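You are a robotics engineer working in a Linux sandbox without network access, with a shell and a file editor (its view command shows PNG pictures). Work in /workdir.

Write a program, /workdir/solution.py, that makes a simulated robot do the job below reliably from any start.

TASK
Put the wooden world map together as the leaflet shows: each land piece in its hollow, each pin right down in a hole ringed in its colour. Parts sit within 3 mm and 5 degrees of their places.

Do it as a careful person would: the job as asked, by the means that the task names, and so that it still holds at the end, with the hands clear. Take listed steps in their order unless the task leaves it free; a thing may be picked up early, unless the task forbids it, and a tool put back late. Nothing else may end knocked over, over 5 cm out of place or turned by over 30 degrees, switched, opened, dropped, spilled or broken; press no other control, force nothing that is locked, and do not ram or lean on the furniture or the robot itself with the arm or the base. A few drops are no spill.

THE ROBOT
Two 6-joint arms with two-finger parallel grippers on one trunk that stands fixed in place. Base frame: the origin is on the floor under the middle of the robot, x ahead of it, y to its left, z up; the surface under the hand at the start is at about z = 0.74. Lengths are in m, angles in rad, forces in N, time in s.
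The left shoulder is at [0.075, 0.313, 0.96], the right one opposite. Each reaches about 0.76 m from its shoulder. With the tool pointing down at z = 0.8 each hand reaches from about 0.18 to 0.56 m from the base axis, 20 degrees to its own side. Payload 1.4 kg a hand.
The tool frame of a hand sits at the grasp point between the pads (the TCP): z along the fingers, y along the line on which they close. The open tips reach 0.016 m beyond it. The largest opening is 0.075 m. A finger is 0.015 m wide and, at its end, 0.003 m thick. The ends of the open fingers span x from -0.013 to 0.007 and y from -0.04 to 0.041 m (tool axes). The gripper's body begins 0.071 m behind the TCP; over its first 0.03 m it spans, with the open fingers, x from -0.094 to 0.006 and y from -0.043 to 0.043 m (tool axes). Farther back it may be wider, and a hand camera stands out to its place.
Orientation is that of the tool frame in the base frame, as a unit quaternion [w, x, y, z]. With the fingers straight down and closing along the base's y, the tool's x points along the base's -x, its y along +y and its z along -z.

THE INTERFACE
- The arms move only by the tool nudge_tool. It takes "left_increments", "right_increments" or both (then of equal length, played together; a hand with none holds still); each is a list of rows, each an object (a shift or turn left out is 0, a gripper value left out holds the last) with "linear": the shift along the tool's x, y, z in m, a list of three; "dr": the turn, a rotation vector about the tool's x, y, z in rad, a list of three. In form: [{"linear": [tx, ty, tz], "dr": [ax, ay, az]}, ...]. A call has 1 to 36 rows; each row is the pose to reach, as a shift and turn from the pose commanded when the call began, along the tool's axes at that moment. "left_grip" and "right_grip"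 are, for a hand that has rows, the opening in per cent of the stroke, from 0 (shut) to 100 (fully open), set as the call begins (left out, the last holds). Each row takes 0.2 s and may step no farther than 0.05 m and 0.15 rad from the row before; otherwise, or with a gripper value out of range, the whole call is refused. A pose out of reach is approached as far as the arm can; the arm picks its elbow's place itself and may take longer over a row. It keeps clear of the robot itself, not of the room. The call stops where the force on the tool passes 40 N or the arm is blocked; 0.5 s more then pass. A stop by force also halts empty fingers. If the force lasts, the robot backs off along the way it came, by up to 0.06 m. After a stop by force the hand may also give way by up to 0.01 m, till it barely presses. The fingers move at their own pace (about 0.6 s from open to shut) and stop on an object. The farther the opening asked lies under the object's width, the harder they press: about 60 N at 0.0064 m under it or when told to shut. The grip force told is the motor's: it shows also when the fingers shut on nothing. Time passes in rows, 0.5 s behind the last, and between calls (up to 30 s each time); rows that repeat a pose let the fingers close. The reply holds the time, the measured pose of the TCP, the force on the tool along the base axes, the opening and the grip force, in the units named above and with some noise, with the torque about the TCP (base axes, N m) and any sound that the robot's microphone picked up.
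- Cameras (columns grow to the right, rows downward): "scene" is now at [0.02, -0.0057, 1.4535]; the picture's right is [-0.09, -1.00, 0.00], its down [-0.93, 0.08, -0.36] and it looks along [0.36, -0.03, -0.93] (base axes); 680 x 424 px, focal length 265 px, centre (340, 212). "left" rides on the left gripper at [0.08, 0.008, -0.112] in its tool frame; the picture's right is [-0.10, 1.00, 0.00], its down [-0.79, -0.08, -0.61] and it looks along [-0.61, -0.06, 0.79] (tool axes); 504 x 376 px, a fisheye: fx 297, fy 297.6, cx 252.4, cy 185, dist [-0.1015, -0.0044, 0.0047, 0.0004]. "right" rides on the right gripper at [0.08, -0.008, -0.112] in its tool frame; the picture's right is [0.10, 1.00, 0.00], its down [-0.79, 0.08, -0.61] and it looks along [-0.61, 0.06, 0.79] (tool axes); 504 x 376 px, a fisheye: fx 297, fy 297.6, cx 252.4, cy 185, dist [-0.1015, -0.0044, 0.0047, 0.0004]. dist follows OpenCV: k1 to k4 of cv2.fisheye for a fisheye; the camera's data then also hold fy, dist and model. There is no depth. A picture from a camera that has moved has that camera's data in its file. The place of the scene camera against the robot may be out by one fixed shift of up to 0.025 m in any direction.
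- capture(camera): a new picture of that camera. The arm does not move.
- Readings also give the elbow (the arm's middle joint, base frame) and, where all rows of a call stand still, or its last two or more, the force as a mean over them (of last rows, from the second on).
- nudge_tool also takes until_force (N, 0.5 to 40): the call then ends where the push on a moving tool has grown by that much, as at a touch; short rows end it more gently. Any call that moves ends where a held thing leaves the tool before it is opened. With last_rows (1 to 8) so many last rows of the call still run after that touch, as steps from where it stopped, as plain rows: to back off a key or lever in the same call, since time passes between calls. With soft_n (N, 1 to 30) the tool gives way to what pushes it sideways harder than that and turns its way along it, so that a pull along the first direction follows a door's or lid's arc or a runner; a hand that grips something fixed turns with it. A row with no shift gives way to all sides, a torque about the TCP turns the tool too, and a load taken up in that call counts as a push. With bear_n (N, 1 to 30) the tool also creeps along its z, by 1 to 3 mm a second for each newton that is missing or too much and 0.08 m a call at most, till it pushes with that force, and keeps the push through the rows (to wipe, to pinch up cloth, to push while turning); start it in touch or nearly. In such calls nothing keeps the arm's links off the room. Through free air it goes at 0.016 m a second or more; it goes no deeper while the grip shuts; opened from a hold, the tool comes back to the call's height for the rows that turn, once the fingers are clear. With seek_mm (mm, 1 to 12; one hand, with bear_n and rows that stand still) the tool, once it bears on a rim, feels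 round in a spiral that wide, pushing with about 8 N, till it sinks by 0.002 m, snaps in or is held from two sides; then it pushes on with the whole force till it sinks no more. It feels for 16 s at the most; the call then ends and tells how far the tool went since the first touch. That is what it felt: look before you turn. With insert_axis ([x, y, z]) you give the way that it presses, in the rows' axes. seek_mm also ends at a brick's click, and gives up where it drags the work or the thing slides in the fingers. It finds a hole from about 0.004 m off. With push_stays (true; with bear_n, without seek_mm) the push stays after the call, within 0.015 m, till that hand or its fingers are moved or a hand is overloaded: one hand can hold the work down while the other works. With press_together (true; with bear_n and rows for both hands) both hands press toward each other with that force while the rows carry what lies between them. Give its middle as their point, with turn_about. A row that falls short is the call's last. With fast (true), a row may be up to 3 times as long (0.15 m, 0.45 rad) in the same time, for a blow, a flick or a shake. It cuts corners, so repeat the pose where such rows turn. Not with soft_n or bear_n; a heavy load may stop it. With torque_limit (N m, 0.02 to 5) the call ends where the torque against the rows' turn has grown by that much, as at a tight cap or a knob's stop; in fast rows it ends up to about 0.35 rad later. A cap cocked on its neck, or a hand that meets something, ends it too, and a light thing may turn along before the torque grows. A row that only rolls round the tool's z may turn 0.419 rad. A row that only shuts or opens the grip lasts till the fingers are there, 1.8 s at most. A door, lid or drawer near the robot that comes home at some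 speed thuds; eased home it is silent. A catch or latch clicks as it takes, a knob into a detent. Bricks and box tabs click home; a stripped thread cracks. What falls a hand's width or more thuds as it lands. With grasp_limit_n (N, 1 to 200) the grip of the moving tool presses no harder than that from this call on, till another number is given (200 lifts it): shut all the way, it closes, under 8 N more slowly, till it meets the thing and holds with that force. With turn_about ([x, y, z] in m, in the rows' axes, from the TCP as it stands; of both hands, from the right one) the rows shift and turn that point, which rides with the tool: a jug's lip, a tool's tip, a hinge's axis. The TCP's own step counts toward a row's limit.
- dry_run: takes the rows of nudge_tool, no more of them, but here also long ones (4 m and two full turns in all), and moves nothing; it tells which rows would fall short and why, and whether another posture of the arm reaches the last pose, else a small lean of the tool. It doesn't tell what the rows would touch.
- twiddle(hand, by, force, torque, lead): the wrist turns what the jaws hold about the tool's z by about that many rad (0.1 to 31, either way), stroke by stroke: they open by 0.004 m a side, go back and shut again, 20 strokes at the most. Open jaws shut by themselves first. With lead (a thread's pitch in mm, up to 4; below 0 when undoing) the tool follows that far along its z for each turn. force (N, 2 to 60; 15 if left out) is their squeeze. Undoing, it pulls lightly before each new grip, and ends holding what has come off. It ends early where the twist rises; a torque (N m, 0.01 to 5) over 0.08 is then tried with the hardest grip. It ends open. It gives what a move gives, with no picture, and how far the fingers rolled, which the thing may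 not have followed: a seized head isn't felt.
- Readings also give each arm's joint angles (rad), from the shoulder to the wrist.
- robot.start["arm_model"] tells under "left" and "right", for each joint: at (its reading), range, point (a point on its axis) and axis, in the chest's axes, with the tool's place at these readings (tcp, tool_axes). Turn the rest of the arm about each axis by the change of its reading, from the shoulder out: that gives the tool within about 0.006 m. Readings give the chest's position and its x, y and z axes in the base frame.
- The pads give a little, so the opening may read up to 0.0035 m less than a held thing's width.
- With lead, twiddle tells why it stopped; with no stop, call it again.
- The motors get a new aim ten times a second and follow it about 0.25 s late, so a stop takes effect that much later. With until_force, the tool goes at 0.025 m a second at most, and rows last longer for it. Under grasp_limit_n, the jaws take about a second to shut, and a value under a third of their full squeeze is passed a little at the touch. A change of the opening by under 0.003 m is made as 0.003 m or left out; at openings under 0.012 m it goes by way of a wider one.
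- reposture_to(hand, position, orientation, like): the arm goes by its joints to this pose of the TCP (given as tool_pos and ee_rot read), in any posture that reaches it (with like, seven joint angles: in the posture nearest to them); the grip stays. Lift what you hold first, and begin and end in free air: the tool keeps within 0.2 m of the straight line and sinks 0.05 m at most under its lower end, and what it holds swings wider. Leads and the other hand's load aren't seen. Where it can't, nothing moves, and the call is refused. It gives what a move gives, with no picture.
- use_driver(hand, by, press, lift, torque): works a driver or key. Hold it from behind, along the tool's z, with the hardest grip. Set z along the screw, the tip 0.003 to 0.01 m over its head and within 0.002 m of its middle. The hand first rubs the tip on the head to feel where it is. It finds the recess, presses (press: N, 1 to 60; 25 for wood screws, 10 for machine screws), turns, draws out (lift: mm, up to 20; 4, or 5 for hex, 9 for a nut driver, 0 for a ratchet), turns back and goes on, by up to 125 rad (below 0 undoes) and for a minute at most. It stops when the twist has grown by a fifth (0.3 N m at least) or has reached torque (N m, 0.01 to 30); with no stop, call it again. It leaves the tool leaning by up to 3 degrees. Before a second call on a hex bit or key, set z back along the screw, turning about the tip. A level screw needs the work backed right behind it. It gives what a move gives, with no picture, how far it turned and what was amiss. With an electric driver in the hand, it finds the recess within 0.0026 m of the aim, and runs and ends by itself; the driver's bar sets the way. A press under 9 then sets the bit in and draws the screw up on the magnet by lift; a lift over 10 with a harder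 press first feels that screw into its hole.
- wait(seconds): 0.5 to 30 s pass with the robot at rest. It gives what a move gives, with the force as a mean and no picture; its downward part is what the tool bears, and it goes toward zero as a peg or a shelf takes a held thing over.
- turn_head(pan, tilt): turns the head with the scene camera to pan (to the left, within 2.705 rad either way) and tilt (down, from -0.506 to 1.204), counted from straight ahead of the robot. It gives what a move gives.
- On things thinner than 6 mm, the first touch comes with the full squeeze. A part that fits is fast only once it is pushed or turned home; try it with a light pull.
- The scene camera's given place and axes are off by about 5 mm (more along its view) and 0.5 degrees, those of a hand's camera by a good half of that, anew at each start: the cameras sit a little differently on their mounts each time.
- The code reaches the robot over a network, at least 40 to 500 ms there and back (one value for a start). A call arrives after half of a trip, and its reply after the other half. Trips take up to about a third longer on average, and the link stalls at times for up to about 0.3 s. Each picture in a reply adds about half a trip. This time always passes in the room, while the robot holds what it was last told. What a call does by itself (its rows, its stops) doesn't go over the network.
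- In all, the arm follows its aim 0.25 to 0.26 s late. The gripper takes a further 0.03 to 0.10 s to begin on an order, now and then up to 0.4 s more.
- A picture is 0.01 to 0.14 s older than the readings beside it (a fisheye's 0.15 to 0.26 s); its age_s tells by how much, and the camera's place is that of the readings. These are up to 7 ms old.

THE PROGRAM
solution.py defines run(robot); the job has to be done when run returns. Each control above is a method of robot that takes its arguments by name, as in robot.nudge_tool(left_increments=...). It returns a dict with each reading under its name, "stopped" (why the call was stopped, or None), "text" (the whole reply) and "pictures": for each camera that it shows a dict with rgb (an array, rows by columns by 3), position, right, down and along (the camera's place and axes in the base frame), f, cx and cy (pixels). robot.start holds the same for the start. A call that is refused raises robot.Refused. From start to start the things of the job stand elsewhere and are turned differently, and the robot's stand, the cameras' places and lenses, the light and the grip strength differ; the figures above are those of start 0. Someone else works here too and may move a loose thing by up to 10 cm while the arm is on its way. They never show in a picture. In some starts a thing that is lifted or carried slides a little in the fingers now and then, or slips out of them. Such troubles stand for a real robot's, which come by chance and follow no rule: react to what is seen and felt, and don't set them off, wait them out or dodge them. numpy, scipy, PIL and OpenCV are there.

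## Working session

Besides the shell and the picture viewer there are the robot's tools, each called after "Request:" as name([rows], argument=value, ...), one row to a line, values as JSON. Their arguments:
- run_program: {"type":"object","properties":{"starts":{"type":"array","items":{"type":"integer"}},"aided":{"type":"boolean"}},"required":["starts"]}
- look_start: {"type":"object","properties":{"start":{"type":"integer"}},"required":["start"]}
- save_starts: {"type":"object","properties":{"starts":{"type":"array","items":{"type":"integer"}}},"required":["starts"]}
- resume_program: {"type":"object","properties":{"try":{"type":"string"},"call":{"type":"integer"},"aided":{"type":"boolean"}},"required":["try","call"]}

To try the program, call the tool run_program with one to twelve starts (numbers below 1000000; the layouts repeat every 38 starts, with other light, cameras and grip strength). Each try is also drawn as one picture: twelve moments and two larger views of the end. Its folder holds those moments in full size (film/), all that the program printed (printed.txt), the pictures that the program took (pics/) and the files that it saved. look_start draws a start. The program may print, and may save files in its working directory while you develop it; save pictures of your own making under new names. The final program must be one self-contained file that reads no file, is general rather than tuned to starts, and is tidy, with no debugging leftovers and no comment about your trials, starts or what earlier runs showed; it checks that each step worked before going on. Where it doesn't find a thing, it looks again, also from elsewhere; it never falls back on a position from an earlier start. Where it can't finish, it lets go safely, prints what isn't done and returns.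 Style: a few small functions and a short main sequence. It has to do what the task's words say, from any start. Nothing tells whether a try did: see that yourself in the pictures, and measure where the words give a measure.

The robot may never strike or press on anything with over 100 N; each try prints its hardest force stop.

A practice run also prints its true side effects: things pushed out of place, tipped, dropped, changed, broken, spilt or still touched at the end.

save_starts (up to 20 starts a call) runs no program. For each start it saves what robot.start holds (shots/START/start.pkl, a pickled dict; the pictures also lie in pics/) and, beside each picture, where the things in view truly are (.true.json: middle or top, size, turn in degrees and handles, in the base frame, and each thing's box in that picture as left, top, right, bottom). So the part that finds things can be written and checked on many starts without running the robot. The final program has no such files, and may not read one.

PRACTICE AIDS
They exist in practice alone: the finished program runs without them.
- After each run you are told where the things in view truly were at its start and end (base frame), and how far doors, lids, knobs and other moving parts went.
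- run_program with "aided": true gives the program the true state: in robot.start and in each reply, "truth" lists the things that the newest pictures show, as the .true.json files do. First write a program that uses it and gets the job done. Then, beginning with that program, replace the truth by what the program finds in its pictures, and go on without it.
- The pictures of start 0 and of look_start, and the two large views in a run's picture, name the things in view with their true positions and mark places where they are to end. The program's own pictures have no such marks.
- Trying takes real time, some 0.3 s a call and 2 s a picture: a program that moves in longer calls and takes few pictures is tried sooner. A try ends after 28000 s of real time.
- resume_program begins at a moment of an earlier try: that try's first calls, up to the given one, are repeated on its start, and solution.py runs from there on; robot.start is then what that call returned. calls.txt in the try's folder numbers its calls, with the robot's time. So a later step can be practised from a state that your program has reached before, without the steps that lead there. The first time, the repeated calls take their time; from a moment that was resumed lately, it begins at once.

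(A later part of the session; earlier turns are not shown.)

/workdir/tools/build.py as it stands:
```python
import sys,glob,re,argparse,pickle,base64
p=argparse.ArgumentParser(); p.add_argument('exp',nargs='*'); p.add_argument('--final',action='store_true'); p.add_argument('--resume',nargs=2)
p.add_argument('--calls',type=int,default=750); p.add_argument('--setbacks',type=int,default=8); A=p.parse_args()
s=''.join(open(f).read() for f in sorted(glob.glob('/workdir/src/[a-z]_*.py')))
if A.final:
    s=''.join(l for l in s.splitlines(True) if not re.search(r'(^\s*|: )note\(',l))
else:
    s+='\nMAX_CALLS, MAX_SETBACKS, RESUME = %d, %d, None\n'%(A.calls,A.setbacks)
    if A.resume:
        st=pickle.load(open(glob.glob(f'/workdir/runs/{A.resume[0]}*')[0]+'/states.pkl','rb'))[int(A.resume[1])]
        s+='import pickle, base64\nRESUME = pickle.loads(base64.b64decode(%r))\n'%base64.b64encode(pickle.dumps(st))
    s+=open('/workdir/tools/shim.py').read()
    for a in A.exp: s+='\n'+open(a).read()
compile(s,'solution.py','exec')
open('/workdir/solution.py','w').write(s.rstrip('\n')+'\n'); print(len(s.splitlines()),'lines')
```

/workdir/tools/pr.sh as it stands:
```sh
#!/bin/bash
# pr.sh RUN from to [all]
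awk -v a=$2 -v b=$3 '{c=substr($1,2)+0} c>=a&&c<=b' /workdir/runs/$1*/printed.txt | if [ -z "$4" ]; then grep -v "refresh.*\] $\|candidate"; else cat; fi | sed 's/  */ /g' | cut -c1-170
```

View /workdir/v/m.png

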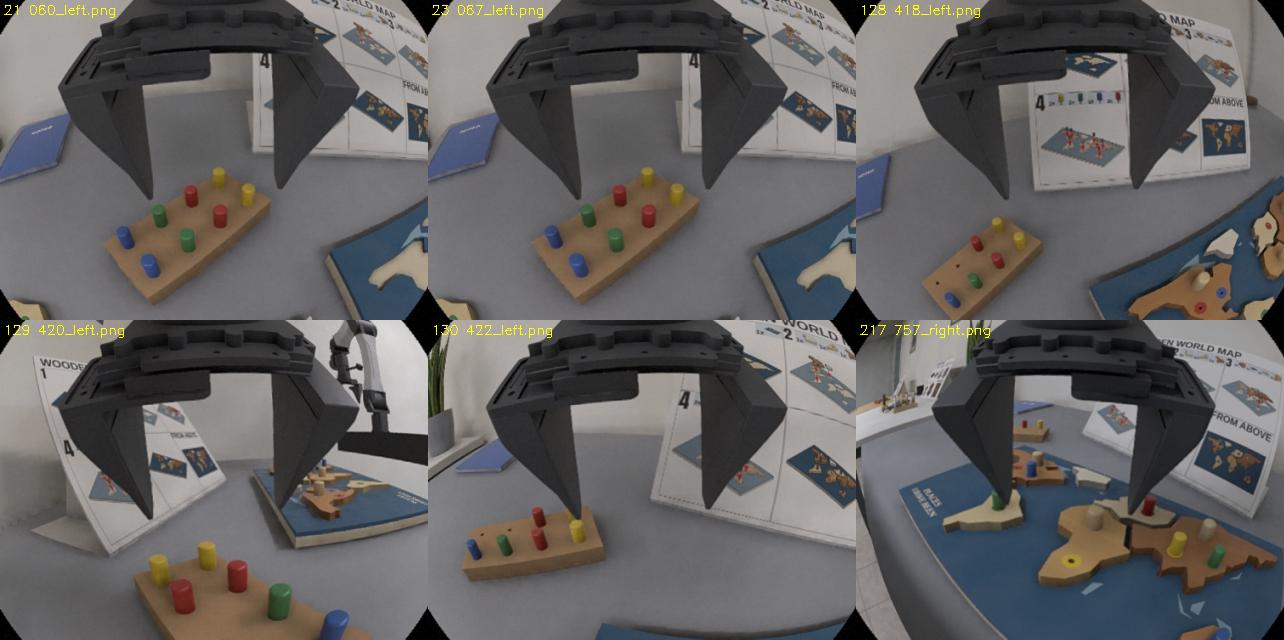

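```bash
cd /workdir && python tools/build.py --calls 85
```

```text
1801 lines
```

Request:
run_program(starts=[457], aided=true)

```text
start 457: the program ran to its end; ended at 228 s after 85 calls; force stops 0; side effects: gr greenland is still touched; picture: runs/034_start457/film.png
truly, at the start (base frame, m): map board middle [0.382, -0.115, 0.749], turned -96.0 degrees; north america piece middle [0.374, 0.226, 0.756], turned -100.0 degrees; south america piece middle [0.497, 0.358, 0.747], turned -55.0 degrees; greenland piece middle [0.47, 0.168, 0.747], turned 130.0 degrees; africa piece middle [0.42, -0.442, 0.756], turned -77.0 degrees; europe piece middle [0.488, -0.606, 0.747], turned 161.0 degrees; asia piece middle [0.252, -0.447, 0.756], turned -88.0 degrees; australia piece middle [0.534, -0.442, 0.747], turned 180.0 degrees; blue map pin middle [0.556, 0.234, 0.761], turned -62.0 degrees; green map pin middle [0.573, 0.202, 0.761], turned -62.0 degrees; red map pin middle [0.59, 0.171, 0.761], turned -62.0 degrees; blue map pin middle [0.587, 0.251, 0.761], turned -62.0 degrees; green map pin middle [0.604, 0.219, 0.761], turned -62.0 degrees; map leaflet middle [0.719, -0.142, 0.873], turned -111.0 degrees
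truly, at the end (base frame, m): map board middle [0.382, -0.115, 0.749], turned -96.0 degrees; north america piece middle [0.374, 0.226, 0.756], turned -100.0 degrees; south america piece middle [0.497, 0.358, 0.747], turned -55.0 degrees; greenland piece middle [0.471, -0.066, 0.771], turned -96.0 degrees; africa piece middle [0.42, -0.442, 0.756], turned -77.0 degrees; europe piece middle [0.488, -0.606, 0.747], turned 161.0 degrees; asia piece middle [0.252, -0.447, 0.756], turned -88.0 degrees; australia piece middle [0.534, -0.442, 0.747], turned 180.0 degrees; yellow map pin middle [0.607, 0.139, 0.761], turned -62.0 degrees; map leaflet middle [0.719, -0.142, 0.873], turned -111.0 degrees; pin holder middle [0.597, 0.195, 0.749], turned -62.0 degrees
                                                                                                                                                                                                                                                                                                                                                                                                                                                                                                                                                                                                                                                                                                                                                                                                                                                                                                                                                                                                                                                                                                                                                                                                                                                                                                                                                                                                                                                                                                                                                                                                                                                                                             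                                                                                                                                                                                                                                                                                                                                                                                                                                                                                                                             
real 202 s, cpu 30 s, setbacks 0 undone ['Greenland', 'South America', 'North America', 'Australia', 'Europe', 'Africa', 'Asia', 'the green pin of South America', 'the red pin of North America', 'the blue pin of North America', 'the blue pin of Australia', 'the red pin of Europe', 'the yellow pin of Africa', 'the yellow pin of Asia', 'the green pin of Asia']
```

```bash
cd /workdir && tools/pr.sh 034_start457 18 70 all | grep -v survey | cut -c1-140 | head -50
```

```text
 [21 p11 t48] mount left 0.9875 [ 1.41 -1.61 -0.86 -0.1 -1.58 4.14]
 [38 p18 t90] explain 1.6645010573317904
 [40 p19 t93] explain 1.6466039829726409
 [40 p19 t93] mount right 1.0 [-5.03 0.45 4.53 4.3 -0.75 -1.6 ]
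 [40 p19 t93] explain 1.134136144431724
 [46 p21 t114] candidate pin holder level 0.740 score 0.76 share 0.86 gap -7.5 [593.17 205.45 732.9 ]
 [46 p21 t114] candidate pin holder level 0.740 score 0.73 share 0.86 gap -7.6 [593.17 205.46 732.9 ]
 [46 p21 t114] candidate pin holder level 0.761 score 0.66 share 0.86 gap -7.7 [593.3 205.33 732.84]
 [46 p21 t114] candidate pin holder level 0.761 score 0.64 share 0.86 gap -7.8 [593.34 205.28 732.82]
 [46 p21 t114] pins [None, None, None, 'red', 'green', 'green', 'blue', 'blue']
 [51 p23 t134] candidate pin holder level 0.740 score 0.77 share 0.87 gap -7.6 [592.94 206.04 732.99]
 [51 p23 t134] candidate pin holder level 0.740 score 0.74 share 0.87 gap -7.6 [592.92 206.04 733.01]
 [51 p23 t134] candidate pin holder level 0.761 score 0.66 share 0.86 gap -8.0 [593.17 205.79 732.87]
 [51 p23 t134] candidate pin holder level 0.761 score 0.64 share 0.86 gap -7.9 [593.13 205.81 732.91]
 [51 p23 t134] pins [None, None, None, 'red', 'green', 'green', 'blue', 'blue']
 [51 p23 t134] candidate red pin level 0.740 score 0.69 share 1.00 gap 4.5 [636.19 195.9 750.38]
 [51 p23 t134] candidate red pin level 0.740 score 0.66 share 1.00 gap 4.5 [618.44 198.59 750.32]
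 [51 p23 t134] candidate red pin level 0.740 score 0.56 share 1.00 gap 4.8 [618.02 198.69 750.7 ]
 [51 p23 t134] candidate red pin level 0.740 score 0.52 share 1.00 gap 4.4 [636.32 195.85 750.27]
 [51 p23 t134] candidate red pin level 0.740 score 0.48 share 1.00 gap 5.6 [617.19 198.71 751.47]
 [51 p23 t134] candidate red pin level 0.740 score 0.46 share 1.00 gap 4.5 [636.22 195.94 750.38]
 [51 p23 t134] candidate red pin level 0.761 score 0.70 share 1.00 gap -2.0 [623.33 197.7 762.34]
 [51 p23 t134] candidate red pin level 0.761 score 0.69 share 1.00 gap -1.7 [605.17 200.55 762.72]
 [51 p23 t134] candidate red pin level 0.761 score 0.60 share 1.00 gap -2.0 [605.5 200.54 762.42]
 [51 p23 t134] candidate red pin level 0.761 score 0.59 share 1.00 gap -2.3 [623.64 197.7 762.06]
 [51 p23 t134] candidate red pin level 0.761 score 0.51 share 1.00 gap -1.1 [604.57 200.61 763.28]
 [51 p23 t134] candidate red pin level 0.761 score 0.50 share 1.00 gap -3.4 [624.88 197.44 760.91]
 [51 p23 t134] streaks [3.09 2.86]
 [53 p24 t138] candidate red pin level 0.740 score 0.54 share 0.79 gap 0.5 [647.97 231. 746.37]
 [53 p24 t138] candidate red pin level 0.740 score 0.54 share 0.80 gap 0.7 [635.99 217.05 746.51]
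 [53 p24 t138] candidate red pin level 0.740 score 0.50 share 0.71 gap 4.1 [637.41 218.79 749.96]
 [53 p24 t138] candidate red pin level 0.740 score 0.49 share 0.72 gap 3.5 [626.49 205.74 749.38]
 [53 p24 t138] candidate red pin level 0.740 score 0.40 share 0.80 gap 2.0 [634.22 214.79 747.86]
 [53 p24 t138] candidate red pin level 0.761 score 0.50 share 0.91 gap 7.3 [612.66 189.41 771.6 ]
 [53 p24 t138] candidate red pin level 0.761 score 0.49 share 0.91 gap 7.4 [601.08 175.65 771.48]
 [53 p24 t138] candidate red pin level 0.761 score 0.46 share 0.88 gap 7.6 [612.31 189.07 771.82]
 [53 p24 t138] candidate red pin level 0.761 score 0.36 share 0.97 gap 7.6 [600.8 175.64 771.71]
 [53 p24 t138] candidate red pin level 0.761 score 0.33 share 0.78 gap 3.1 [607.78 183.81 767.29]
 [53 p24 t138] streaks [0.69 0.55]
 [59 p26 t160] candidate pin holder level 0.740 score 0.75 share 0.86 gap -7.7 [593.03 205.87 732.89]
 [59 p26 t160] candidate pin holder level 0.740 score 0.72 share 0.86 gap -7.7 [593.01 205.89 732.9 ]
 [59 p26 t160] candidate pin holder level 0.761 score 0.65 share 0.86 gap -8.0 [593.21 205.66 732.82]
 [59 p26 t160] candidate pin holder level 0.761 score 0.63 share 0.86 gap -8.0 [593.25 205.64 732.78]
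 [59 p26 t160] pins [None, None, None, 'red', 'green', 'green', 'blue', 'blue']
 [59 p26 t160] candidate red pin level 0.740 score 0.64 share 1.00 gap 4.8 [636.13 195.67 750.67]
 [59 p26 t160] candidate red pin level 0.740 score 0.62 share 1.00 gap 4.8 [618.38 198.58 750.63]
 [59 p26 t160] candidate red pin level 0.740 score 0.50 share 1.00 gap 4.9 [635.94 195.71 750.83]
 [59 p26 t160] candidate red pin level 0.740 score 0.49 share 1.00 gap 5.7 [617.32 198.66 751.58]
 [59 p26 t160] candidate red pin level 0.740 score 0.43 share 1.00 gap 6.0 [617.01 198.84 751.88]
 [59 p26 t160] candidate red pin level 0.740 score 0.43 share 1.00 gap 3.6 [637.54 195.54 749.52]
```

```bash
cd /workdir && ls && wc -l src/* final_033.py solution.py && cp final_033.py solution.py && cat tools/lib.py
```

```text
final_033.py
pics
runs
shots
solution.py
src
src_v1
src_v2
src_v3
src_v4
src_v5
src_v6
src_v7
src_v8
src_v9
start0
tools
v
   358 src/a_models.py
   171 src/b_vision.py
   118 src/c_find.py
   195 src/d_arm.py
   230 src/e_plan.py
   306 src/f_work.py
   355 src/g_job.py
  1712 final_033.py
  1801 solution.py
  5246 total
import glob,pickle,sys,json
for _f in sorted(glob.glob('/workdir/src/[a-z]_*.py')): exec(compile(open(_f).read(),_f,'exec'))
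np.set_printoptions(precision=2, suppress=True, linewidth=220)
def note(*a): print('   ',*a)
def load_pic(png):
    d=json.load(open(png[:-4]+'.json')); d['rgb']=cv2.imread(png)[...,::-1].copy(); return d
def truth_of(start):
    out={}
    for f in glob.glob(f'/workdir/shots/{start%38}/pics/*.true.json'):
        d=json.load(open(f))
        for t in [v for v in d.values() if isinstance(v,list)][0]: out[(t['name'],tuple(t['centre']))]=t
    return list(out.values())
NAMES={'Greenland':'greenland piece','South America':'south america piece','North America':'north america piece','Australia':'australia piece','Europe':'europe piece','Africa':'africa piece','Asia':'asia piece','board':'map board'}
def tpose(t): return shift(t['centre'][0],t['centre'][1],t['foot_top_z'][0])@turn('z',np.radians(t['yaw']))
def tw(a,b): return to_twist(inv(a)@b)*1000
class _R: pass
def pics_of(run): return sorted(glob.glob(f'/workdir/runs/{run}/pics/*.png'),key=lambda f:(int(f.split('/')[-1].split('_')[0]),f))
def truth(p): return ''
def moments(run,calls=None):
    """yields (call, work, view, truth list, arm) for each picture of a run, with the state as it was when it was taken"""
    start,log=pickle.load(open(f'/workdir/runs/{run}/log.pkl','rb')); states=pickle.load(open(f'/workdir/runs/{run}/states.pkl','rb'))
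    r=_R(); r.start=start; w=Workplace(r); caps=[i for i,e in enumerate(log) if e[0]=='capture']; fs=pics_of(run)[-len(caps):]
    things,places=[w.board,w.holder,w.leaflet,*w.pieces,*w.pins],[*(p.hollow for p in w.pieces),*w.holes,*w.holder.holes,*w.arms,None]
    for i,f in zip(caps,fs):
        if i+1 not in states or calls is not None and i+1 not in calls: continue
        st=states[i+1]; cam=log[i][1]['camera']
        for t,(o,k) in zip(things,st['things']): t.offset,t.within=o,places[k]
        for a,d in zip(w.arms,st['arms']): vars(a).update(d)
        vars(w).update(st['work']); pic=dict(log[i][2]['pictures'][cam],rgb=cv2.imread(f)[...,::-1].copy())
        if cam=='scene':
            v=View(pic); v.pose,v.grey=w.head_error@v.pose,v.table_grey(); a=None
        else:
            a=w.arms[cam=='right']; v=View(pic,a.tool@a.mount); v.cover_hand(a.tool,a.opening); v.grey=a.grey
        yield i+1,w,v,log[i][2].get('truth') or [],a
def draw(v,things,box=None,sc=5,**k):
    im=cv2.resize((255*(v.rgb/255.)**0.8).clip(0,255).astype('uint8')[...,::-1],None,fx=sc,fy=sc,interpolation=cv2.INTER_CUBIC)
    for t,pose in things:
        P=v.project(apply(pose,t.edges(apply(inv(pose),v.pose[None,:3,3])[0],**k)[:,:3]))
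        for p,b in zip(P,v.sample(v.blind,P[None])[0]): cv2.circle(im,tuple(int(c) for c in (p+.5)*sc),1,(255,0,255) if b else (0,255,0),-1)
        if isinstance(t,Pin): cv2.circle(im,tuple(int(c) for c in (v.project(apply(pose,t.marks))[0]+.5)*sc),3,(255,255,0),1)
    if box:
        c=np.int32(np.clip(P.mean(0),box,np.array(v.rgb.shape[1::-1])-box)); im=im[(c[1]-box)*sc:(c[1]+box)*sc,(c[0]-box)*sc:(c[0]+box)*sc]
    return im
```

```bash
cd /workdir && cat src/c_find.py
```

```text
def in_reach(pose):
    return norm(abs(pose[:2, 3]) - ARM_FOOT[:2]) < 0.78


def find_board(view, board, middle, reach, directions, tilt):
    places, colours, seen = view.flatten(middle, reach + np.array([0.16, 0.26]), TABLE + BOARD_TOP, 0.003)
    warmth = (colours[..., 0] - colours[..., 2]) / (colours.sum(-1) + 20)
    layers = [(widened(board.outline, 0.02), -1), (board.outline, 1)]
    layers += [(hollow, -1) for hollow in board.hollows.values()]
    spans = (5, 4, 3, 2, 2) if view.fisheye is None else (16, 12, 8, 6, 4, 3, 2, 2)
    best = 0.6, None
    for _, pose in best_matches(places, seen * np.clip((-0.07 - warmth) / 0.05, -1, 1), layers, directions, 3):
        pose, share = view.fit(board.edges, pose @ shift(z=-BOARD_TOP), [0.03] * 3 + [tilt, tilt, 0.1], spans)
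        best = max(best, (share, pose), key=lambda entry: entry[0])
    if best[0] < 0.85: note('board share %.2f' % best[0])
    return best[1]


def find_leaflet(view, leaflet, board):
    """The leaflet's pose, from the white strip along its foot."""
    places, colours, seen = view.flatten((0.62, 0), (0.3, 0.58), TABLE, 0.003, [board])
    white = np.where(seen, np.clip(((colours / view.grey).min(-1) - 1.3) / 0.15, -1, 1), -1)
    layers = [(rectangle(-0.02, 0.04, 0.24), -1), (rectangle(0, 0.04, 0.213), 1)]
    score, pose = best_matches(places, white, layers, np.radians(np.arange(-45, 46, 1.5)), 1)[0]
    if score < 0.5:
        raise Setback('the leaflet is not to be seen')
    return view.fit(leaflet.edges, pose, [0.01, 0.01, 1e-5, 1e-5, 1e-5, 0.03])[0]


def share_out(view, slabs, hide):
    """Gives each slab its best match in a picture of the whole table, the surest first and no two on one spot."""
    matches = [(score, pose, slab) for slab in slabs
               for score, pose in view.matches(slab, (0.45, 0), (0.33, 0.75), TABLE, 40, hide)
               if score > 0.3 and in_reach(pose)]
    found = {}
    for _, pose, slab in sorted(matches, key=lambda match: -match[0]):
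        overlaps = [inside(widened(other.outline, 0.003), apply(inv(found[other]) @ pose, slab.cloud[::5])).mean()
                    for other in found]
        if slab not in found and max(overlaps, default=0) < 0.15:
            found[slab] = pose
    return found


def expectation(thing):
    """Where a thing is expected, how far it may be from there along and about its axes, and the search's spans."""
    if isinstance(thing, Board):
        return levelled(thing.pose), [0.004] * 3 + [0.01] * 3, WIDE_SEARCH
    if isinstance(thing, Pin):
        if isinstance(thing.within, Place):
            return settled(thing), [0.0005] * 3 + [0.005] * 3 + [3], WIDE_SEARCH[3:]
        if thing.within is not None:
            return thing.pose, [0.0007, 0.0007, 0.0012] + [0.005] * 3 + [3], WIDE_SEARCH[2:]
        return thing.pose, [0.0001, 0.01, 0.01, 0.15, 0.002, 0.002, 3], WIDE_SEARCH
    if isinstance(thing.within, Place):
        return settled(thing), [0.0006, 0.0006, 0.0003, 0.003, 0.003, 0.01], WIDE_SEARCH[3:]
    if thing.within is not None:
        return thing.pose, [0.002] * 3 + [0.02] * 3, WIDE_SEARCH[2:]
    return thing.pose, [0.005] * 3 + [0.012, 0.012, 0.05], WIDE_SEARCH


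def fit_near(view, thing, pose, spread, spans, hide=()):
    """A thing's pose near the expected one, and the share of its edges found. One on the table may be farther off."""
    best = view.fit(thing.edges, pose, spread, spans, hide, foot=thing.within is None or is_held_pin(thing))
    if thing.within is None and best[1] < 0.8:
        fits = [view.fit(thing.edges, shift(*aside) @ pose, spread, spans, hide) for aside in 0.01 * circle(6)[0]]
        best = max([best] + [fit for fit in fits if fit[1] > 0.75], key=lambda fit: fit[1])
    note('  refresh %s %.2f' % (thing.name, best[1]), to_twist(inv(thing.pose) @ best[0]) * 1000, '' if best[1] > 0.55 else 'LOW')
    return best


def is_held_pin(thing):
    return isinstance(thing, Pin) and isinstance(thing.within, Arm)


def find_pin(view, pin, pose, spread, spans):
    """The pose of a pin that is about where it is expected, else None. In the holder's loose holes it may lean."""
    leaning = [0.002, 0.002, 0.002, 0.25, 0.25, 0.005, 3], WIDE_SEARCH
    for search in [(spread, spans)] + [leaning] * (isinstance(pin.within, Place) and pin.within.colour is None):
        found, share = fit_near(view, pin, pose, *search)
        if share > 0.3 if is_held_pin(pin) else share > 0.55 and view.shows_colour(pin, found):
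            return found
    return None


def gap_below(part, pose, heights):
    """How far a part with this pose would float above the ground."""
    cloud = apply(pose, part.cloud)
    ground = heights[map_cells(cloud)]
    return cloud[:, 2].min() - np.median(ground) if isinstance(part, Pin) else np.percentile(cloud[:, 2] - ground, 6)


def find_loose(view, part, point, grounds, hide):
    """The pose of a part that lies near a point, on any of the given height maps; None if it isn't to be seen."""
    is_pin, best = isinstance(part, Pin), (0.65, None)
    around = grounds[0][map_cells(point + at_height(filled(rectangle(-0.11, 0.11, 0.11), 0.01), 0))]
    for level in [TABLE] + [TABLE + BOARD_TOP + 0.003] * bool((around > TABLE + 0.015).any()):
        tilt, loose = (0.008, 0.003) if level == TABLE else (0.15, 0.008)
        spread = [loose, 0.005, 0.005, 0.2, 0.005, 0.005, 0.3] if is_pin else [0.006, 0.006, loose, tilt, tilt, 0.1]
        for score, pose in view.matches(part, point[:2], 0.14 if is_pin else 0.11, level, 6, hide):
            if score < 0.3:
                break
            pose, share = view.fit(part.edges, pose, spread, (8, 6, 4, 3, 2, 2))
            gap = min((gap_below(part, pose, heights) for heights in grounds), key=abs)
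            if share > 0.5: note('  candidate %s level %.3f score %.2f share %.2f gap %.1f' % (part.name, level, score, share, gap * 1000), pose[:3, 3] * 1000)
            if share > best[0] + 0.1 * (level > TABLE and best[1] is not None) and abs(gap) < 0.011:
                best = share, shift(z=-gap) @ pose
    return right_way_round(view, best[1]) if is_pin and best[1] is not None else best[1]


def right_way_round(view, pose):
    """The pose of a lying pin with its shaft at the end where it shows; None if the picture doesn't tell."""
    ends = [pose, pose @ shift(z=HEAD_LENGTH) @ turn('x', np.pi)]
    streaks = [view.streak(end) for end in ends]
    note('  streaks', np.array(streaks) * 100)
    return ends[np.argmax(streaks)] if np.max(streaks) > 2 * np.min(streaks) + 0.015 else None
```

```bash
cd /workdir && cat src/f_work.py
```

```text
# ---------------------------------------------------------------- the workplace

class Workplace:
    """The two arms, and what is known of the things on the table."""

    def __init__(self, robot):
        self.robot = robot
        self.arms = [Arm(robot, 'left', 1), Arm(robot, 'right', -1)]
        self.board, self.holder, self.leaflet = Board(), Slab('pin holder', **HOLDER), Leaflet()
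        self.pieces = self.board.pieces
        self.holes = [hole for piece in self.pieces for hole in piece.holes]
        self.pins = [Pin(hole.colour) for hole in self.holes]
        self.unparked, self.head_error, self.head_doubt, self.not_table = list(self.arms), np.eye(4), 0.0, None
        self.chance = np.random.default_rng(0)
        for part in self.pieces + self.pins:
            part.holds = columns(ways_to_hold_pin() if part in self.pins else ways_to_hold_piece(part))

    def things(self, but=False):
        """Everything whose pose is known, but for a thing and what is in it."""
        things = [self.board, self.leaflet, self.holder, *self.pieces, *self.pins]
        return [thing for thing in things if thing.pose is not None and not thing.is_in(but)]

    def time_is_up(self):
        return max(arm.time for arm in self.arms) > TIME_ALLOWED

    def part_in(self, place):
        return next((part for part in self.pieces + self.pins if part.within is place), None)

    def found_loose(self, thing, pose):
        """Notes where a thing lies. The holder looks the same either way round, so it is taken to have turned least."""
        turned_round = thing is self.holder and thing.pose is not None and pose[:2, 0] @ thing.pose[:2, 0] < 0
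        thing.put(pose @ turn('z', np.pi * turned_round))

    def free_spots(self, part, toward, room):
        """Spots of bare table with some room round a part, first those on its way toward a point."""
        taken = [self.not_table] + [apply(thing.pose, thing.cloud[::7])[:, :2] for thing in self.things(but=part)]
        spots = np.mgrid[0.22:0.62:0.02, -0.6:0.61:0.02].reshape(2, -1).T
        spots = spots[KDTree(np.vstack(taken)).query(spots)[0] > norm(part.cloud).max() + room]
        return spots[np.argsort(norm(spots - part.pose[:2, 3]) + 1.5 * norm(spots - toward[:2]))]

    def stops(self, part, goal):
        """Places where a part can wait on its way: spots of bare table and, for a pin, free holes of the holder."""
        chosen = []
        for spot in self.free_spots(part, goal.pose[:3, 3], 0.025):
            if len(chosen) < 20 and all(norm(spot - other) > 0.055 for other in chosen):
                chosen.append(spot)
        places = [Place('spot on the table', shift(*spot, TABLE + part.thick) @ turn('z', direction) @ part.under_top)
                  for spot in chosen for direction in np.radians(np.arange(0, 360, 45))]
        holes = self.holder.holes if isinstance(part, Pin) and self.holder.pose is not None else []
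        return places + [hole for hole in holes if self.part_in(hole) is None]

    # ------------------------------------------------------------ moving about

    def bulk(self, arm, opening):
        """Points on a hand and on what it holds, each with the gap that it should keep."""
        points, gaps = hand_cloud(opening)
        load = [apply(inv(arm.tool) @ part.pose, part.cloud[::5]) for part in self.things() if part.is_in(arm)]
        points = np.vstack([points, *load])
        return points, np.pad(gaps, (0, len(points) - len(gaps)))

    def lift(self, arm, height):
        arm.rise(height, way_out(arm, height_map(self.things(but=arm)), height, self.bulk(arm, arm.opening)))

    def travel(self, arm, goal, opening=None, margin=0.012):
        """Takes an arm to a pose clear of everything, with the other arm out of the way."""
        self.park(but=arm)
        self.unparked = [arm]
        cloud = self.bulk(arm, max(arm.opening, opening or 0))
        corners = free_path(arm, height_map(self.things(but=arm)), goal, cloud, margin)
        if corners is None:
            raise Setback('no free way for the %s arm' % arm.name)
        arm.follow(corners, 0.025 if self.part_in(arm) else 0.035, opening)

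    def park(self, but=None):
        for arm in [arm for arm in self.unparked if arm is not but]:
            others, self.unparked = [other for other in self.unparked if other is not arm], []
            try:
                self.travel(arm, arm.tool_at(np.array([1.7 * arm.side, -0.15, 1.9, 1.3, 0, 0])), margin=0.04)
            except Setback:
                self.unparked = others + [arm]
                raise
            self.unparked = others

    def views_of(self, point, count, best_leans=LEANS):
        """Up to so many pictures of a point from a hand's camera, each from another side."""
        arms = [arm for arm in self.arms if self.part_in(arm)] or self.arms
        arms = sorted(arms, key=lambda arm: norm(arm.base[:2, 3] - point[:2]))
        for leans, arm, swing in itertools.product((best_leans, LEANS), arms, (0, 1.2, -1.2, 0.6, -0.6)):
            poses = viewpoints(arm, height_map(self.things(but=arm)), [point], (0.22, 0.26, 0.3), [swing], leans, 0.035)
            if len(poses) and not self.time_is_up():
                self.travel(arm, poses[0], None if self.part_in(arm) else STROKE, margin=0.03)
                yield arm.look()
                count -= 1
                if not count:
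                    return

    # ------------------------------------------------------------ getting the bearings

    def survey(self, pan=0.0):
        """Finds the board, the leaflet and the loose wooden parts roughly, in a picture from the head."""
        self.park()
        self.robot.turn_head(pan=pan, tilt=1.1)
        view = View(self.robot.capture(camera='scene')['pictures']['scene'])
        view.pose, view.grey = self.head_error @ view.pose, view.table_grey()
        seen = find_board(view, self.board, (0.4, 0), 0.3, np.radians(np.arange(0, 360, 4)), 0.01)
        if seen is None:
            raise Setback('the board is not to be seen')
        if self.board.pose is None or norm(misfit(self.board, seen)).max() > self.head_doubt:
            self.board.put(levelled(seen))
        correction = self.board.pose @ inv(seen)
        view.pose, self.head_error, self.head_doubt = correction @ view.pose, correction @ self.head_error, 0.015
        self.leaflet.put(find_leaflet(view, self.leaflet, self.board))
        plate = Thing('base plate', np.eye(4))
        plate.cloud = at_height(filled(BASE_PLATE, 0.003), PLATE_TOP)
        loose = [slab for slab in [*self.pieces, self.holder] if slab.within is None]
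        for slab, pose in share_out(view, loose, [plate, self.board, self.leaflet]).items():
            self.found_loose(slab, pose)
        places, colours, _ = view.flatten((0.4, 0), (0.35, 0.8), TABLE, 0.01)
        grey = (norm(view.tints(colours)) < 0.1) & (abs(np.log(colours / view.grey + 0.01).mean(-1) + 0.2) < 0.5)
        covered = view.sample(cv2.dilate(view.hidden_by(self.things()), np.ones((5, 5))), view.project(places)) > 0
        self.not_table = places[~grey & ~covered][:, :2]
        note('survey', [(t.name[:5], t.pose[:2, 3].round(3).tolist()) for t in self.things()])
        return view

    def calibrate(self):
        """Looks at the board from many postures, to learn its place and how far each arm is off its readings."""
        sightings = []
        for arm in self.arms:
            targets = apply(self.board.pose, np.array([[east, 0, BOARD_TOP] for east in (-0.13, 0, 0.13)]))
            poses = viewpoints(arm, height_map(self.things()), targets, (0.3, 0.23), (0, -0.7, 0.7, -1.4, 1.4),
                               (0.1, -0.15, 0.5), 0.045)
            joints, pictures, greys, visited = arm.joints_for(poses), [], [], [0]
            while len(visited) < 8:
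                visited.append(norm((joints[:, None] - joints[visited]) * [1, 1, 1, 1, 1, 0.4]).min(1).argmax())
            for k in visited[:1] + sorted(visited[1:], key=lambda k: joints[k, 5]):
                self.travel(arm, poses[k], STROKE, margin=0.04)
                view = arm.look()
                pictures.append(view.rgb)
                greys.append(view.table_grey(self.things()))
                seen = find_board(view, self.board, self.board.pose[:2, 3], 0.07,
                                  heading(self.board.pose) + np.radians(np.arange(-9, 10, 3)), 0.08)
                if seen is not None:
                    sightings.append((arm, arm.joints, inv(view.pose) @ seen))
                    self.explain(sightings)
            arm.find_mount(np.mean(pictures, 0))
            arm.grey = np.exp(np.log(greys).mean(0))
        self.head_doubt = 0.05
        enough = all(sum(sighting[0] is arm for sighting in sightings) >= 5 for arm in self.arms)
        if not enough or self.explain(sightings) > 3:
            raise Setback("the pictures of the board don't agree")

    def explain(self, sightings):
        """Fits the board's place and the arms' slack to the sightings; gives how much is left unexplained."""
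        spread = np.tile([0.05] * 6 + [0.015] * 4, 2)
        start = np.concatenate([self.board.pose[:2, 3], [heading(self.board.pose)], *(arm.slack for arm in self.arms)])
        groups = [(arm, *map(np.array, zip(*(sighting[1:] for sighting in sightings if sighting[0] is arm))))
                  for arm in self.arms if any(sighting[0] is arm for sighting in sightings)]

        def misses(values):
            self.board.put(shift(*values[:2], TABLE) @ turn('z', values[2]))
            self.arms[0].slack, self.arms[1].slack = np.split(values[3:], 2)
            ahead = shift(0, -0.05, 0.2)
            off = [to_twist(inv(ahead) @ seen @ inv(self.board.pose) @ arm.tool_at(joints) @ arm.mount @ ahead)
                   for arm, joints, seen in groups]
            return np.append(np.vstack(off) / ([0.001] * 3 + [0.005] * 3), values[3:] / spread)

        left = misses(least_squares(misses, start, loss='soft_l1', x_scale=0.01).x)
        if len(sightings) > 14: note('explain', np.sqrt(np.mean(left[:-len(spread)] ** 2)))
        return np.sqrt(np.mean(left[:-len(spread)] ** 2))

    # ------------------------------------------------------------ finding things with a hand's camera

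    def refresh(self, view, thing, spread=None, least_share=0.55):
        """Corrects the pose of a thing, and first of what it is in, by a picture; tells whether it was there."""
        if not isinstance(thing, Thing):
            return True
        if not self.refresh(view, thing.within, least_share=0.25 if thing in self.pieces else least_share):
            return False
        if isinstance(thing, Place):
            return True
        pose, usual, spans = expectation(thing)
        if isinstance(thing, Pin):
            pose = find_pin(view, thing, pose, spread or usual, spans)
            seen = pose is not None
            if not seen: note('  refresh', thing.name, 'UNSEEN')
        else:
            hide = [part for part in self.things()
                    if part is not thing and (part in self.pins or part.within in self.arms)]
            pose, share = fit_near(view, thing, pose, spread or usual, spans, hide)
            seen = share > least_share
        if seen:
            thing.put(pose, thing.within)
        return seen

    def check(self, view, part):
        """Measures how a part sits in the place that it was put in; tells whether it is in there."""
        if (self.check_pin if isinstance(part, Pin) else self.check_piece)(view, part, part.within):
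            return True
        part.offset = np.eye(4)
        return False

    def check_piece(self, view, piece, hollow):
        piece.offset = np.eye(4)
        if not self.refresh(view, piece, [0.002, 0.002, 0.003, 0.03, 0.03, 0.03, 0.2]):
            return False
        off = apparent(misfit(piece, hollow.pose), (piece.pose - view.pose)[:3, 3])
        note('CHECK', piece.name, misfit(piece, hollow.pose).mean(0) * 1000, 'app %.1f top %.1f' % (norm(off.mean(0)) * 1000, off[:, 2].max() * 1000), truth(piece))
        piece.offset[2, 3] = 0
        self.refresh(view, piece)
        piece.put(settled(piece), hollow)
        return norm(off.mean(0)) < 0.0021 and off[:, 2].max() < 0.0022

    def check_pin(self, view, pin, hole):
        """A pin that is askew counts as standing proud by as much as its head is aside."""
        for height in (0, 0.006):
            pin.offset = shift(z=height)
            if self.refresh(view, pin, [0.0003, 0.0003, 0.004, 0.005, 0.005, 0.005, 0.5]):
                x, y, z = pin.offset[:3, 3]
                pin.offset = shift(z=norm([x, y, max(z + TOP_ROUNDING, 0)]))
                note('CHECK', pin.name, np.array([x, y, z]) * 1000, 'proud %.1f' % (pin.offset[2, 3] * 1000), truth(pin))
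                return True
        return False

    def recognise(self, view, thing, point):
        """Searches a picture round a point for a thing, wherever and however it may lie there."""
        if thing is self.board:
            directions = heading(thing.pose) + np.radians(np.arange(-45, 46, 3))
            seen = find_board(view, thing, point[:2], 0.13, directions, 0.02)
            if seen is not None:
                thing.put(seen)
            return seen is not None
        if isinstance(thing, Pin) and self.holder.pose is not None and norm(self.holder.pose[:2, 3] - point[:2]) < 0.08:
            if self.recognise(view, self.holder, point) and thing.within in self.holder.holes:
                return True
        others = [other for other in self.things(but=thing) if other is not self.leaflet]
        hide = [other for other in [*self.pins, *self.holes] if other.pose is not None and other is not thing]
        grounds = height_map(others), height_map(other for other in others if other.is_in(self.board))
        pose = find_loose(view, thing, point, grounds, hide if isinstance(thing, Pin) else ())
        if pose is None:
            return False
        self.found_loose(thing, pose)
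        if norm(self.leaflet.cloud[:, :2] - (inv(self.leaflet.pose) @ pose)[:2, 3]).min() < 0.1:
            self.refresh(view, self.leaflet, least_share=0.75)
        if thing is self.holder:
            self.count_pins(view, thing)
        return True

    def count_pins(self, view, slab):
        """Notes which pin stands in which hole of the holder or of a piece."""
        for hole in slab.holes:
            known = self.part_in(hole)
            if view.sample(view.blind, view.project(apply(hole.pose, self.pins[0].cloud))[None]).mean() > 0.3:
                continue
            if known is not None and slab is self.holder and not view.shows_colour(known, hole.pose):
                known.put(None)
            for pin in self.pins:
                missing = pin.pose is None and hole.colour in (pin.colour, None)
                if missing and self.part_in(hole) is None and view.shows_colour(pin, hole.pose):
                    pin.put(hole.pose, hole)
        note('pins', [self.part_in(hole) and self.part_in(hole).colour for hole in slab.holes])

    def places_to_look(self, thing):
        """Where a thing was last, then where the head sees it, then all over the table; each with its looks."""
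        last = None if thing.pose is None else thing.pose[:3, 3]
        if last is not None:
            yield last, 3
        if isinstance(thing, Pin):
            thing.put(None)
        for pan in (0, 0.5, -0.5):
            view = self.survey(pan)
            if isinstance(thing, Pin):
                found = view.matches(thing, (0.45, 0), (0.3, 0.7), TABLE, 8, self.things(but=thing))
                points = [pose[:3, 3] for score, pose in found if score > 0.1 and in_reach(pose)][:2]
                yield from ((point, 3) for point in points)
                if self.holder.pose is not None:
                    yield self.holder.pose[:3, 3], 2
            elif thing.pose is not None:
                yield thing.pose[:3, 3], 2
        sweep = at_height(np.mgrid[0.24:0.65:0.19, -0.63:0.64:0.18].reshape(2, -1).T, TABLE)
        for point in sweep if last is None else sorted(sweep, key=lambda point: norm(point - last)):
            yield point, 1

    def is_seen_in_place(self, part, looks):
        views = () if part.pose is None else self.views_of(part.pose[:3, 3], looks, SIDE_LOOK)
        return any(self.check(view, part) for view in views)

    def confirm(self, part):
        """Looks whether a part is still in its place, which may itself have been moved; if not, it counts as loose."""
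        if self.is_seen_in_place(part, 2):
            return True
        self.locate(self.board if part.is_in(self.board) else part.within.within)
        if self.is_seen_in_place(part, 3):
            return True
        part.put(part.pose)
        return False

    def locate(self, thing):
        """Finds a thing with a hand's camera; tells whether it did."""
        if isinstance(thing.within, Place) and self.confirm(thing):
            return True
        for point, looks in self.places_to_look(thing):
            if any(self.recognise(view, thing, point) for view in self.views_of(point, looks)):
                return True
        return False
```

```bash
cd /workdir && cat src/b_vision.py && cat tools/t_over.py && ls runs | tail -5
```

```text
# ---------------------------------------------------------------- seeing

WIDE_SEARCH = 10, 8, 6, 4, 3, 2, 2


class View:
    """A picture, the pose of its camera, and the pixels that are hidden by the hand or lie outside the lens."""

    def __init__(self, picture, pose=None):
        self.rgb = cv2.GaussianBlur(np.asarray(picture['rgb'], np.float32), (0, 0), 0.7)
        self.focal = np.array([picture['f'], picture.get('fy', picture['f'])])
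        self.centre = np.array([picture['cx'], picture['cy']])
        self.fisheye = picture.get('dist')
        if pose is None:
            pose = shift(*picture['position'])
            axes = np.transpose([picture[axis] for axis in ('right', 'down', 'along')])
            pose[:3, :3] = Rotation.from_matrix(axes).as_matrix()
        self.pose, self.grey = pose, None
        self.blind = np.pad(np.zeros(np.array(self.rgb.shape[:2]) - 8, np.uint8), 4, constant_values=1)

    def project(self, points):
        local = (points - self.pose[:3, 3]) @ self.pose[:3, :3]
        radius = norm(local[..., :2]) + 1e-9
        if self.fisheye is None:
            reach = radius / np.maximum(local[..., 2], 1e-3)
        else:
            angle = np.arctan2(radius, local[..., 2])
            reach = angle * np.polyval([*self.fisheye[::-1], 1], angle ** 2)
        return local[..., :2] * (reach / radius)[..., None] * self.focal + self.centre

    def sample(self, image, pixels):
        pixels = np.clip(pixels, -5, 2000).astype(np.float32)
        return cv2.remap(image, pixels[..., 0], pixels[..., 1], cv2.INTER_LINEAR, borderMode=cv2.BORDER_REPLICATE)

    def cover_hand(self, tool, opening):
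        rows, columns = np.indices(self.blind.shape)
        self.blind[(rows > self.centre[1] + 75) | (np.hypot(columns - self.centre[0], rows - self.centre[1]) > 262)] = 1
        outline = np.vstack([[0.0074, 0.028, -0.06], FINGER, [-0.07, 0.003, -0.055]])
        for side in (1, -1):
            points = along(outline * [1, side, 1] + [0, side * opening / 2, 0], 0.002, 0, closed=False)[0]
            corners = [np.int32(self.project(apply(tool, points)).round())]
            cv2.fillPoly(self.blind, corners, 1)
            cv2.polylines(self.blind, corners, True, 1, 7)

    def hidden_by(self, things):
        """The blind pixels together with those that the given things cover."""
        cover = np.zeros_like(self.blind)
        for thing in things:
            pixels = np.clip(self.project(apply(thing.pose, thing.cloud)), 0, np.array(cover.shape[::-1]) - 1)
            cover[tuple(np.int32(pixels.round()).T[::-1])] = 1
        size = 3 if self.fisheye is None else 9
        return self.blind | cv2.dilate(cover, cv2.getStructuringElement(cv2.MORPH_ELLIPSE, (size, size)))

    def find_edges(self, pixels, normals, changes, span):
        """How far along each normal the expected change of colour lies, and how strong it is."""
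        steps = np.arange(-span - 1, span + 1.1, 0.5)
        lines = pixels[:, None] + steps[:, None] * normals[:, None]
        profile = sum(self.sample(self.rgb, lines + k * outward(normals)[:, None]) for k in (-1, 0, 1)) / 3
        score = np.einsum('nsc,nc->ns', profile[:, 2:] - profile[:, :-2], changes)
        score /= profile.mean((1, 2))[:, None] + 10
        before, here, after = score[:, :-2], score[:, 1:-1], score[:, 2:]
        peaks = np.where((here >= before) & (here >= after), here, 0)
        best = np.arange(len(pixels)), np.argmax(peaks * np.exp(-0.5 * (steps[2:-2] / span) ** 2), 1)
        between = (before - after)[best] / ((before - 2 * here + after)[best] - 1e-9)
        return steps[2:-2][best[1]] + np.clip(between / 4, -0.25, 0.25), peaks[best]

    def fit(self, edges, pose, spread, spans=(6, 4, 3, 2, 2), hide=(), **options):
        """Moves a pose until a model's edges lie on the picture's; gives it and the share of the edges found.

        The spread tells how far the pose may be off, along and about its own axes. A seventh figure is the number of
        pixels by which the whole outline may look too wide: the size of a small thing doesn't tell its distance.
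        """
        blind, start, share = self.hidden_by(hide), pose, 0.0
        firmness = np.diag((2.0 / np.asarray(spread)) ** 2)
        for span in spans:
            rows = edges(apply(inv(pose), self.pose[None, :3, 3])[0], **options)
            rows = rows[self.sample(blind, self.project(apply(pose, rows[:, :3]))[None])[0] == 0] if len(rows) else rows
            if len(rows) < 10:
                return start, 0.0
            points = rows[:, :3]
            pixels = self.project(apply(pose, points))
            slopes = np.stack([self.project(apply(pose, points + bit)) - pixels for bit in 1e-5 * np.eye(3)], -1) / 1e-5
            normals = -outward(np.einsum('nij,nj->ni', slopes, rows[:, 3:6]))
            normals /= norm(normals)[:, None] + 1e-9
            pull = np.einsum('ni,nij->nj', normals, slopes)
            pull = np.column_stack([pull, np.cross(points, pull), np.ones(len(pull))])[:, :len(spread)]
            offsets, strength = self.find_edges(pixels, normals, rows[:, 6:], span)
            miss, moved = offsets / 2, np.append(to_twist(inv(start) @ pose), 0)[:len(spread)]
            for _ in range(5):
                weights = np.clip(strength / 0.03 - 0.7, 0, 1) / (1 + (miss / (span / 6 + 0.2)) ** 2) * 16
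                step = np.linalg.solve(pull.T @ (pull * weights[:, None]) + firmness,
                                       pull.T @ (weights * offsets) - firmness @ moved)
                miss = offsets - pull @ step
            pose = pose @ from_twist(step[:6])
            share = np.mean((strength > 0.025) & (abs(miss) < 1))
        return pose, share

    def flatten(self, middle, reach, z, cell, hide=()):
        """The picture redrawn on the level plane at height z: the cells' places, colours and whether they are seen."""
        xs, ys = (np.arange(c - r, c + r, cell) for c, r in zip(middle, np.broadcast_to(reach, 2)))
        places = np.stack([*np.meshgrid(xs, ys), np.full((len(ys), len(xs)), z)], -1)
        pixels = self.project(places)
        return places, self.sample(self.rgb, pixels), self.sample(self.hidden_by(hide), pixels) == 0

    def table_grey(self, hide=()):
        _, colours, seen = self.flatten((0.45, 0), (0.2, 0.6), TABLE, 0.01, hide)
        return np.median(colours[seen & (np.ptp(colours, axis=-1) < 0.3 * colours.mean(-1))], 0)

    def tints(self, colours):
        logs = np.log(colours / self.grey + 0.02)
        return np.clip(logs[..., ::2] - logs[..., 1:2], -1.45, 1.45)

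    def likeness(self, colours, tints):
        """From 1 for colours that have one of the tints to -1 for those far from all of them."""
        misses = norm(self.tints(colours)[..., None, :] - tints) / norm(np.array(tints))
        return np.clip((0.47 - misses.min(-1)) / 0.2, -1, 1)

    def matches(self, part, middle, reach, level, count, hide=()):
        """The poses at which a part, lying at the given level, best matches the picture; each with its score."""
        size = norm(part.outline).max()
        cell = np.sqrt(size) * (0.012 if self.fisheye is None else 0.008)
        places, colours, seen = self.flatten(middle, np.add(reach, size), level + part.thick, cell, hide)
        likeness, found = seen * self.likeness(colours, part.tints), []
        layers = [(widened(part.outline, 0.008), -1), (part.outline, 1)]
        for score, pose in best_matches(places, likeness, layers, np.radians(np.arange(0, 360, 8)), count):
            near = (likeness > 0) & (norm(places - pose[:3, 3]) < size)
            tint = self.tints(colours[near][inside(part.outline, apply(inv(pose), places[near])[:, :2])])
            if len(tint):
                miss = norm(np.median(tint, 0) - part.tints[0]) / max(norm(np.array(part.tints[0])), 0.5)
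                found.append((score - 0.8 * miss, pose @ part.under_top))
        return sorted(found, key=lambda match: -match[0])

    def shows_colour(self, pin, pose):
        """Whether the pin's colour shows where its head would be at this pose."""
        pixels = self.project(apply(pose, cylinder(0.004, 0.003, HEAD_LENGTH - 0.002)))[None]
        seen = self.sample(self.blind, pixels) == 0
        return seen.any() and np.mean(self.likeness(self.sample(self.rgb, pixels)[seen], pin.tints) > 0) > 0.75

    def streak(self, pin_pose):
        """How plainly a thin streak shows where a pin with this pose would have its shaft."""
        across = np.cross(pin_pose[:3, 2], self.pose[:3, 3] - pin_pose[:3, 3])
        shaft = apply(pin_pose, np.outer(np.linspace(-0.004, -0.01, 7), [0, 0, 1]))
        pixels = self.project(shaft[:, None] + np.outer([-0.0037, -0.001, 0, 0.001, 0.0037], across / norm(across)))
        colours = np.log(self.sample(self.rgb, pixels) + 5)
        middle, flanks = colours[:, 1:4], colours[:, ::4]
        beyond = np.maximum(middle - flanks.max(1, keepdims=True), flanks.min(1, keepdims=True) - middle)
        return np.maximum(beyond, 0).max(1).mean() if not self.sample(self.blind, pixels).any() else np.nan


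def best_matches(places, likeness, layers, directions, count):
    """The level poses at which a drawing, given as polygons with their values, best matches a map of likeness."""
    cell = places[0, 1, 0] - places[0, 0, 0]
    half = int(norm(layers[0][0]).max() / cell) + 2
    padded = np.pad(np.float32(likeness), half)
    scores = []
    for direction in directions:
        drawing = np.zeros((2 * half + 1,) * 2, np.float32)
        for polygon, value in layers:
            corners = polygon @ turn('z', direction)[:2, :2].T / cell + half
            cv2.fillPoly(drawing, [np.int32(corners * 16)], value, shift=4)
        drawing /= 2 * np.where(drawing > 0, (drawing > 0).sum(), (drawing < 0).sum())
        scores.append(cv2.matchTemplate(padded, drawing, cv2.TM_CCORR))
    scores, found = np.array(scores), []
    for _ in range(count):
        k, i, j = np.unravel_index(scores.argmax(), scores.shape)
        found.append((scores[k, i, j], shift(*places[i, j]) @ turn('z', directions[k])))
        alike = np.cos(np.asarray(directions) - directions[k]) > 0.8
        scores[np.ix_(alike, *(abs(np.arange(n) - c) < 0.7 * half for n, c in zip(scores.shape[1:], (i, j))))] = -1
    return found

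"""t_over.py thing box RUN:call:call ...  overlay of the expected (unrefreshed) model"""
import sys,re; sys.path.insert(0,'/workdir/tools')
from lib import *
ims=[]; box=int(sys.argv[2])
for spec in sys.argv[3:]:
    run,*cs=spec.split(':')
    for c,w,v,T,a in moments(run,set(map(int,cs))):
        ths=[t for t in w.things() if any(t.name.startswith(n) for n in sys.argv[1].rstrip('+').split(','))]
        if sys.argv[1].endswith('+'): [w.refresh(v,t) for t in ths]
        ims.append(draw(v,[(t,t.pose) for t in ths],box=box,sc=max(1,250//box) if box else 1))
cv2.imwrite('/workdir/v/m.png',np.hstack(ims))
033_start469
033_start471
033_start473
033_start478
034_start457
```

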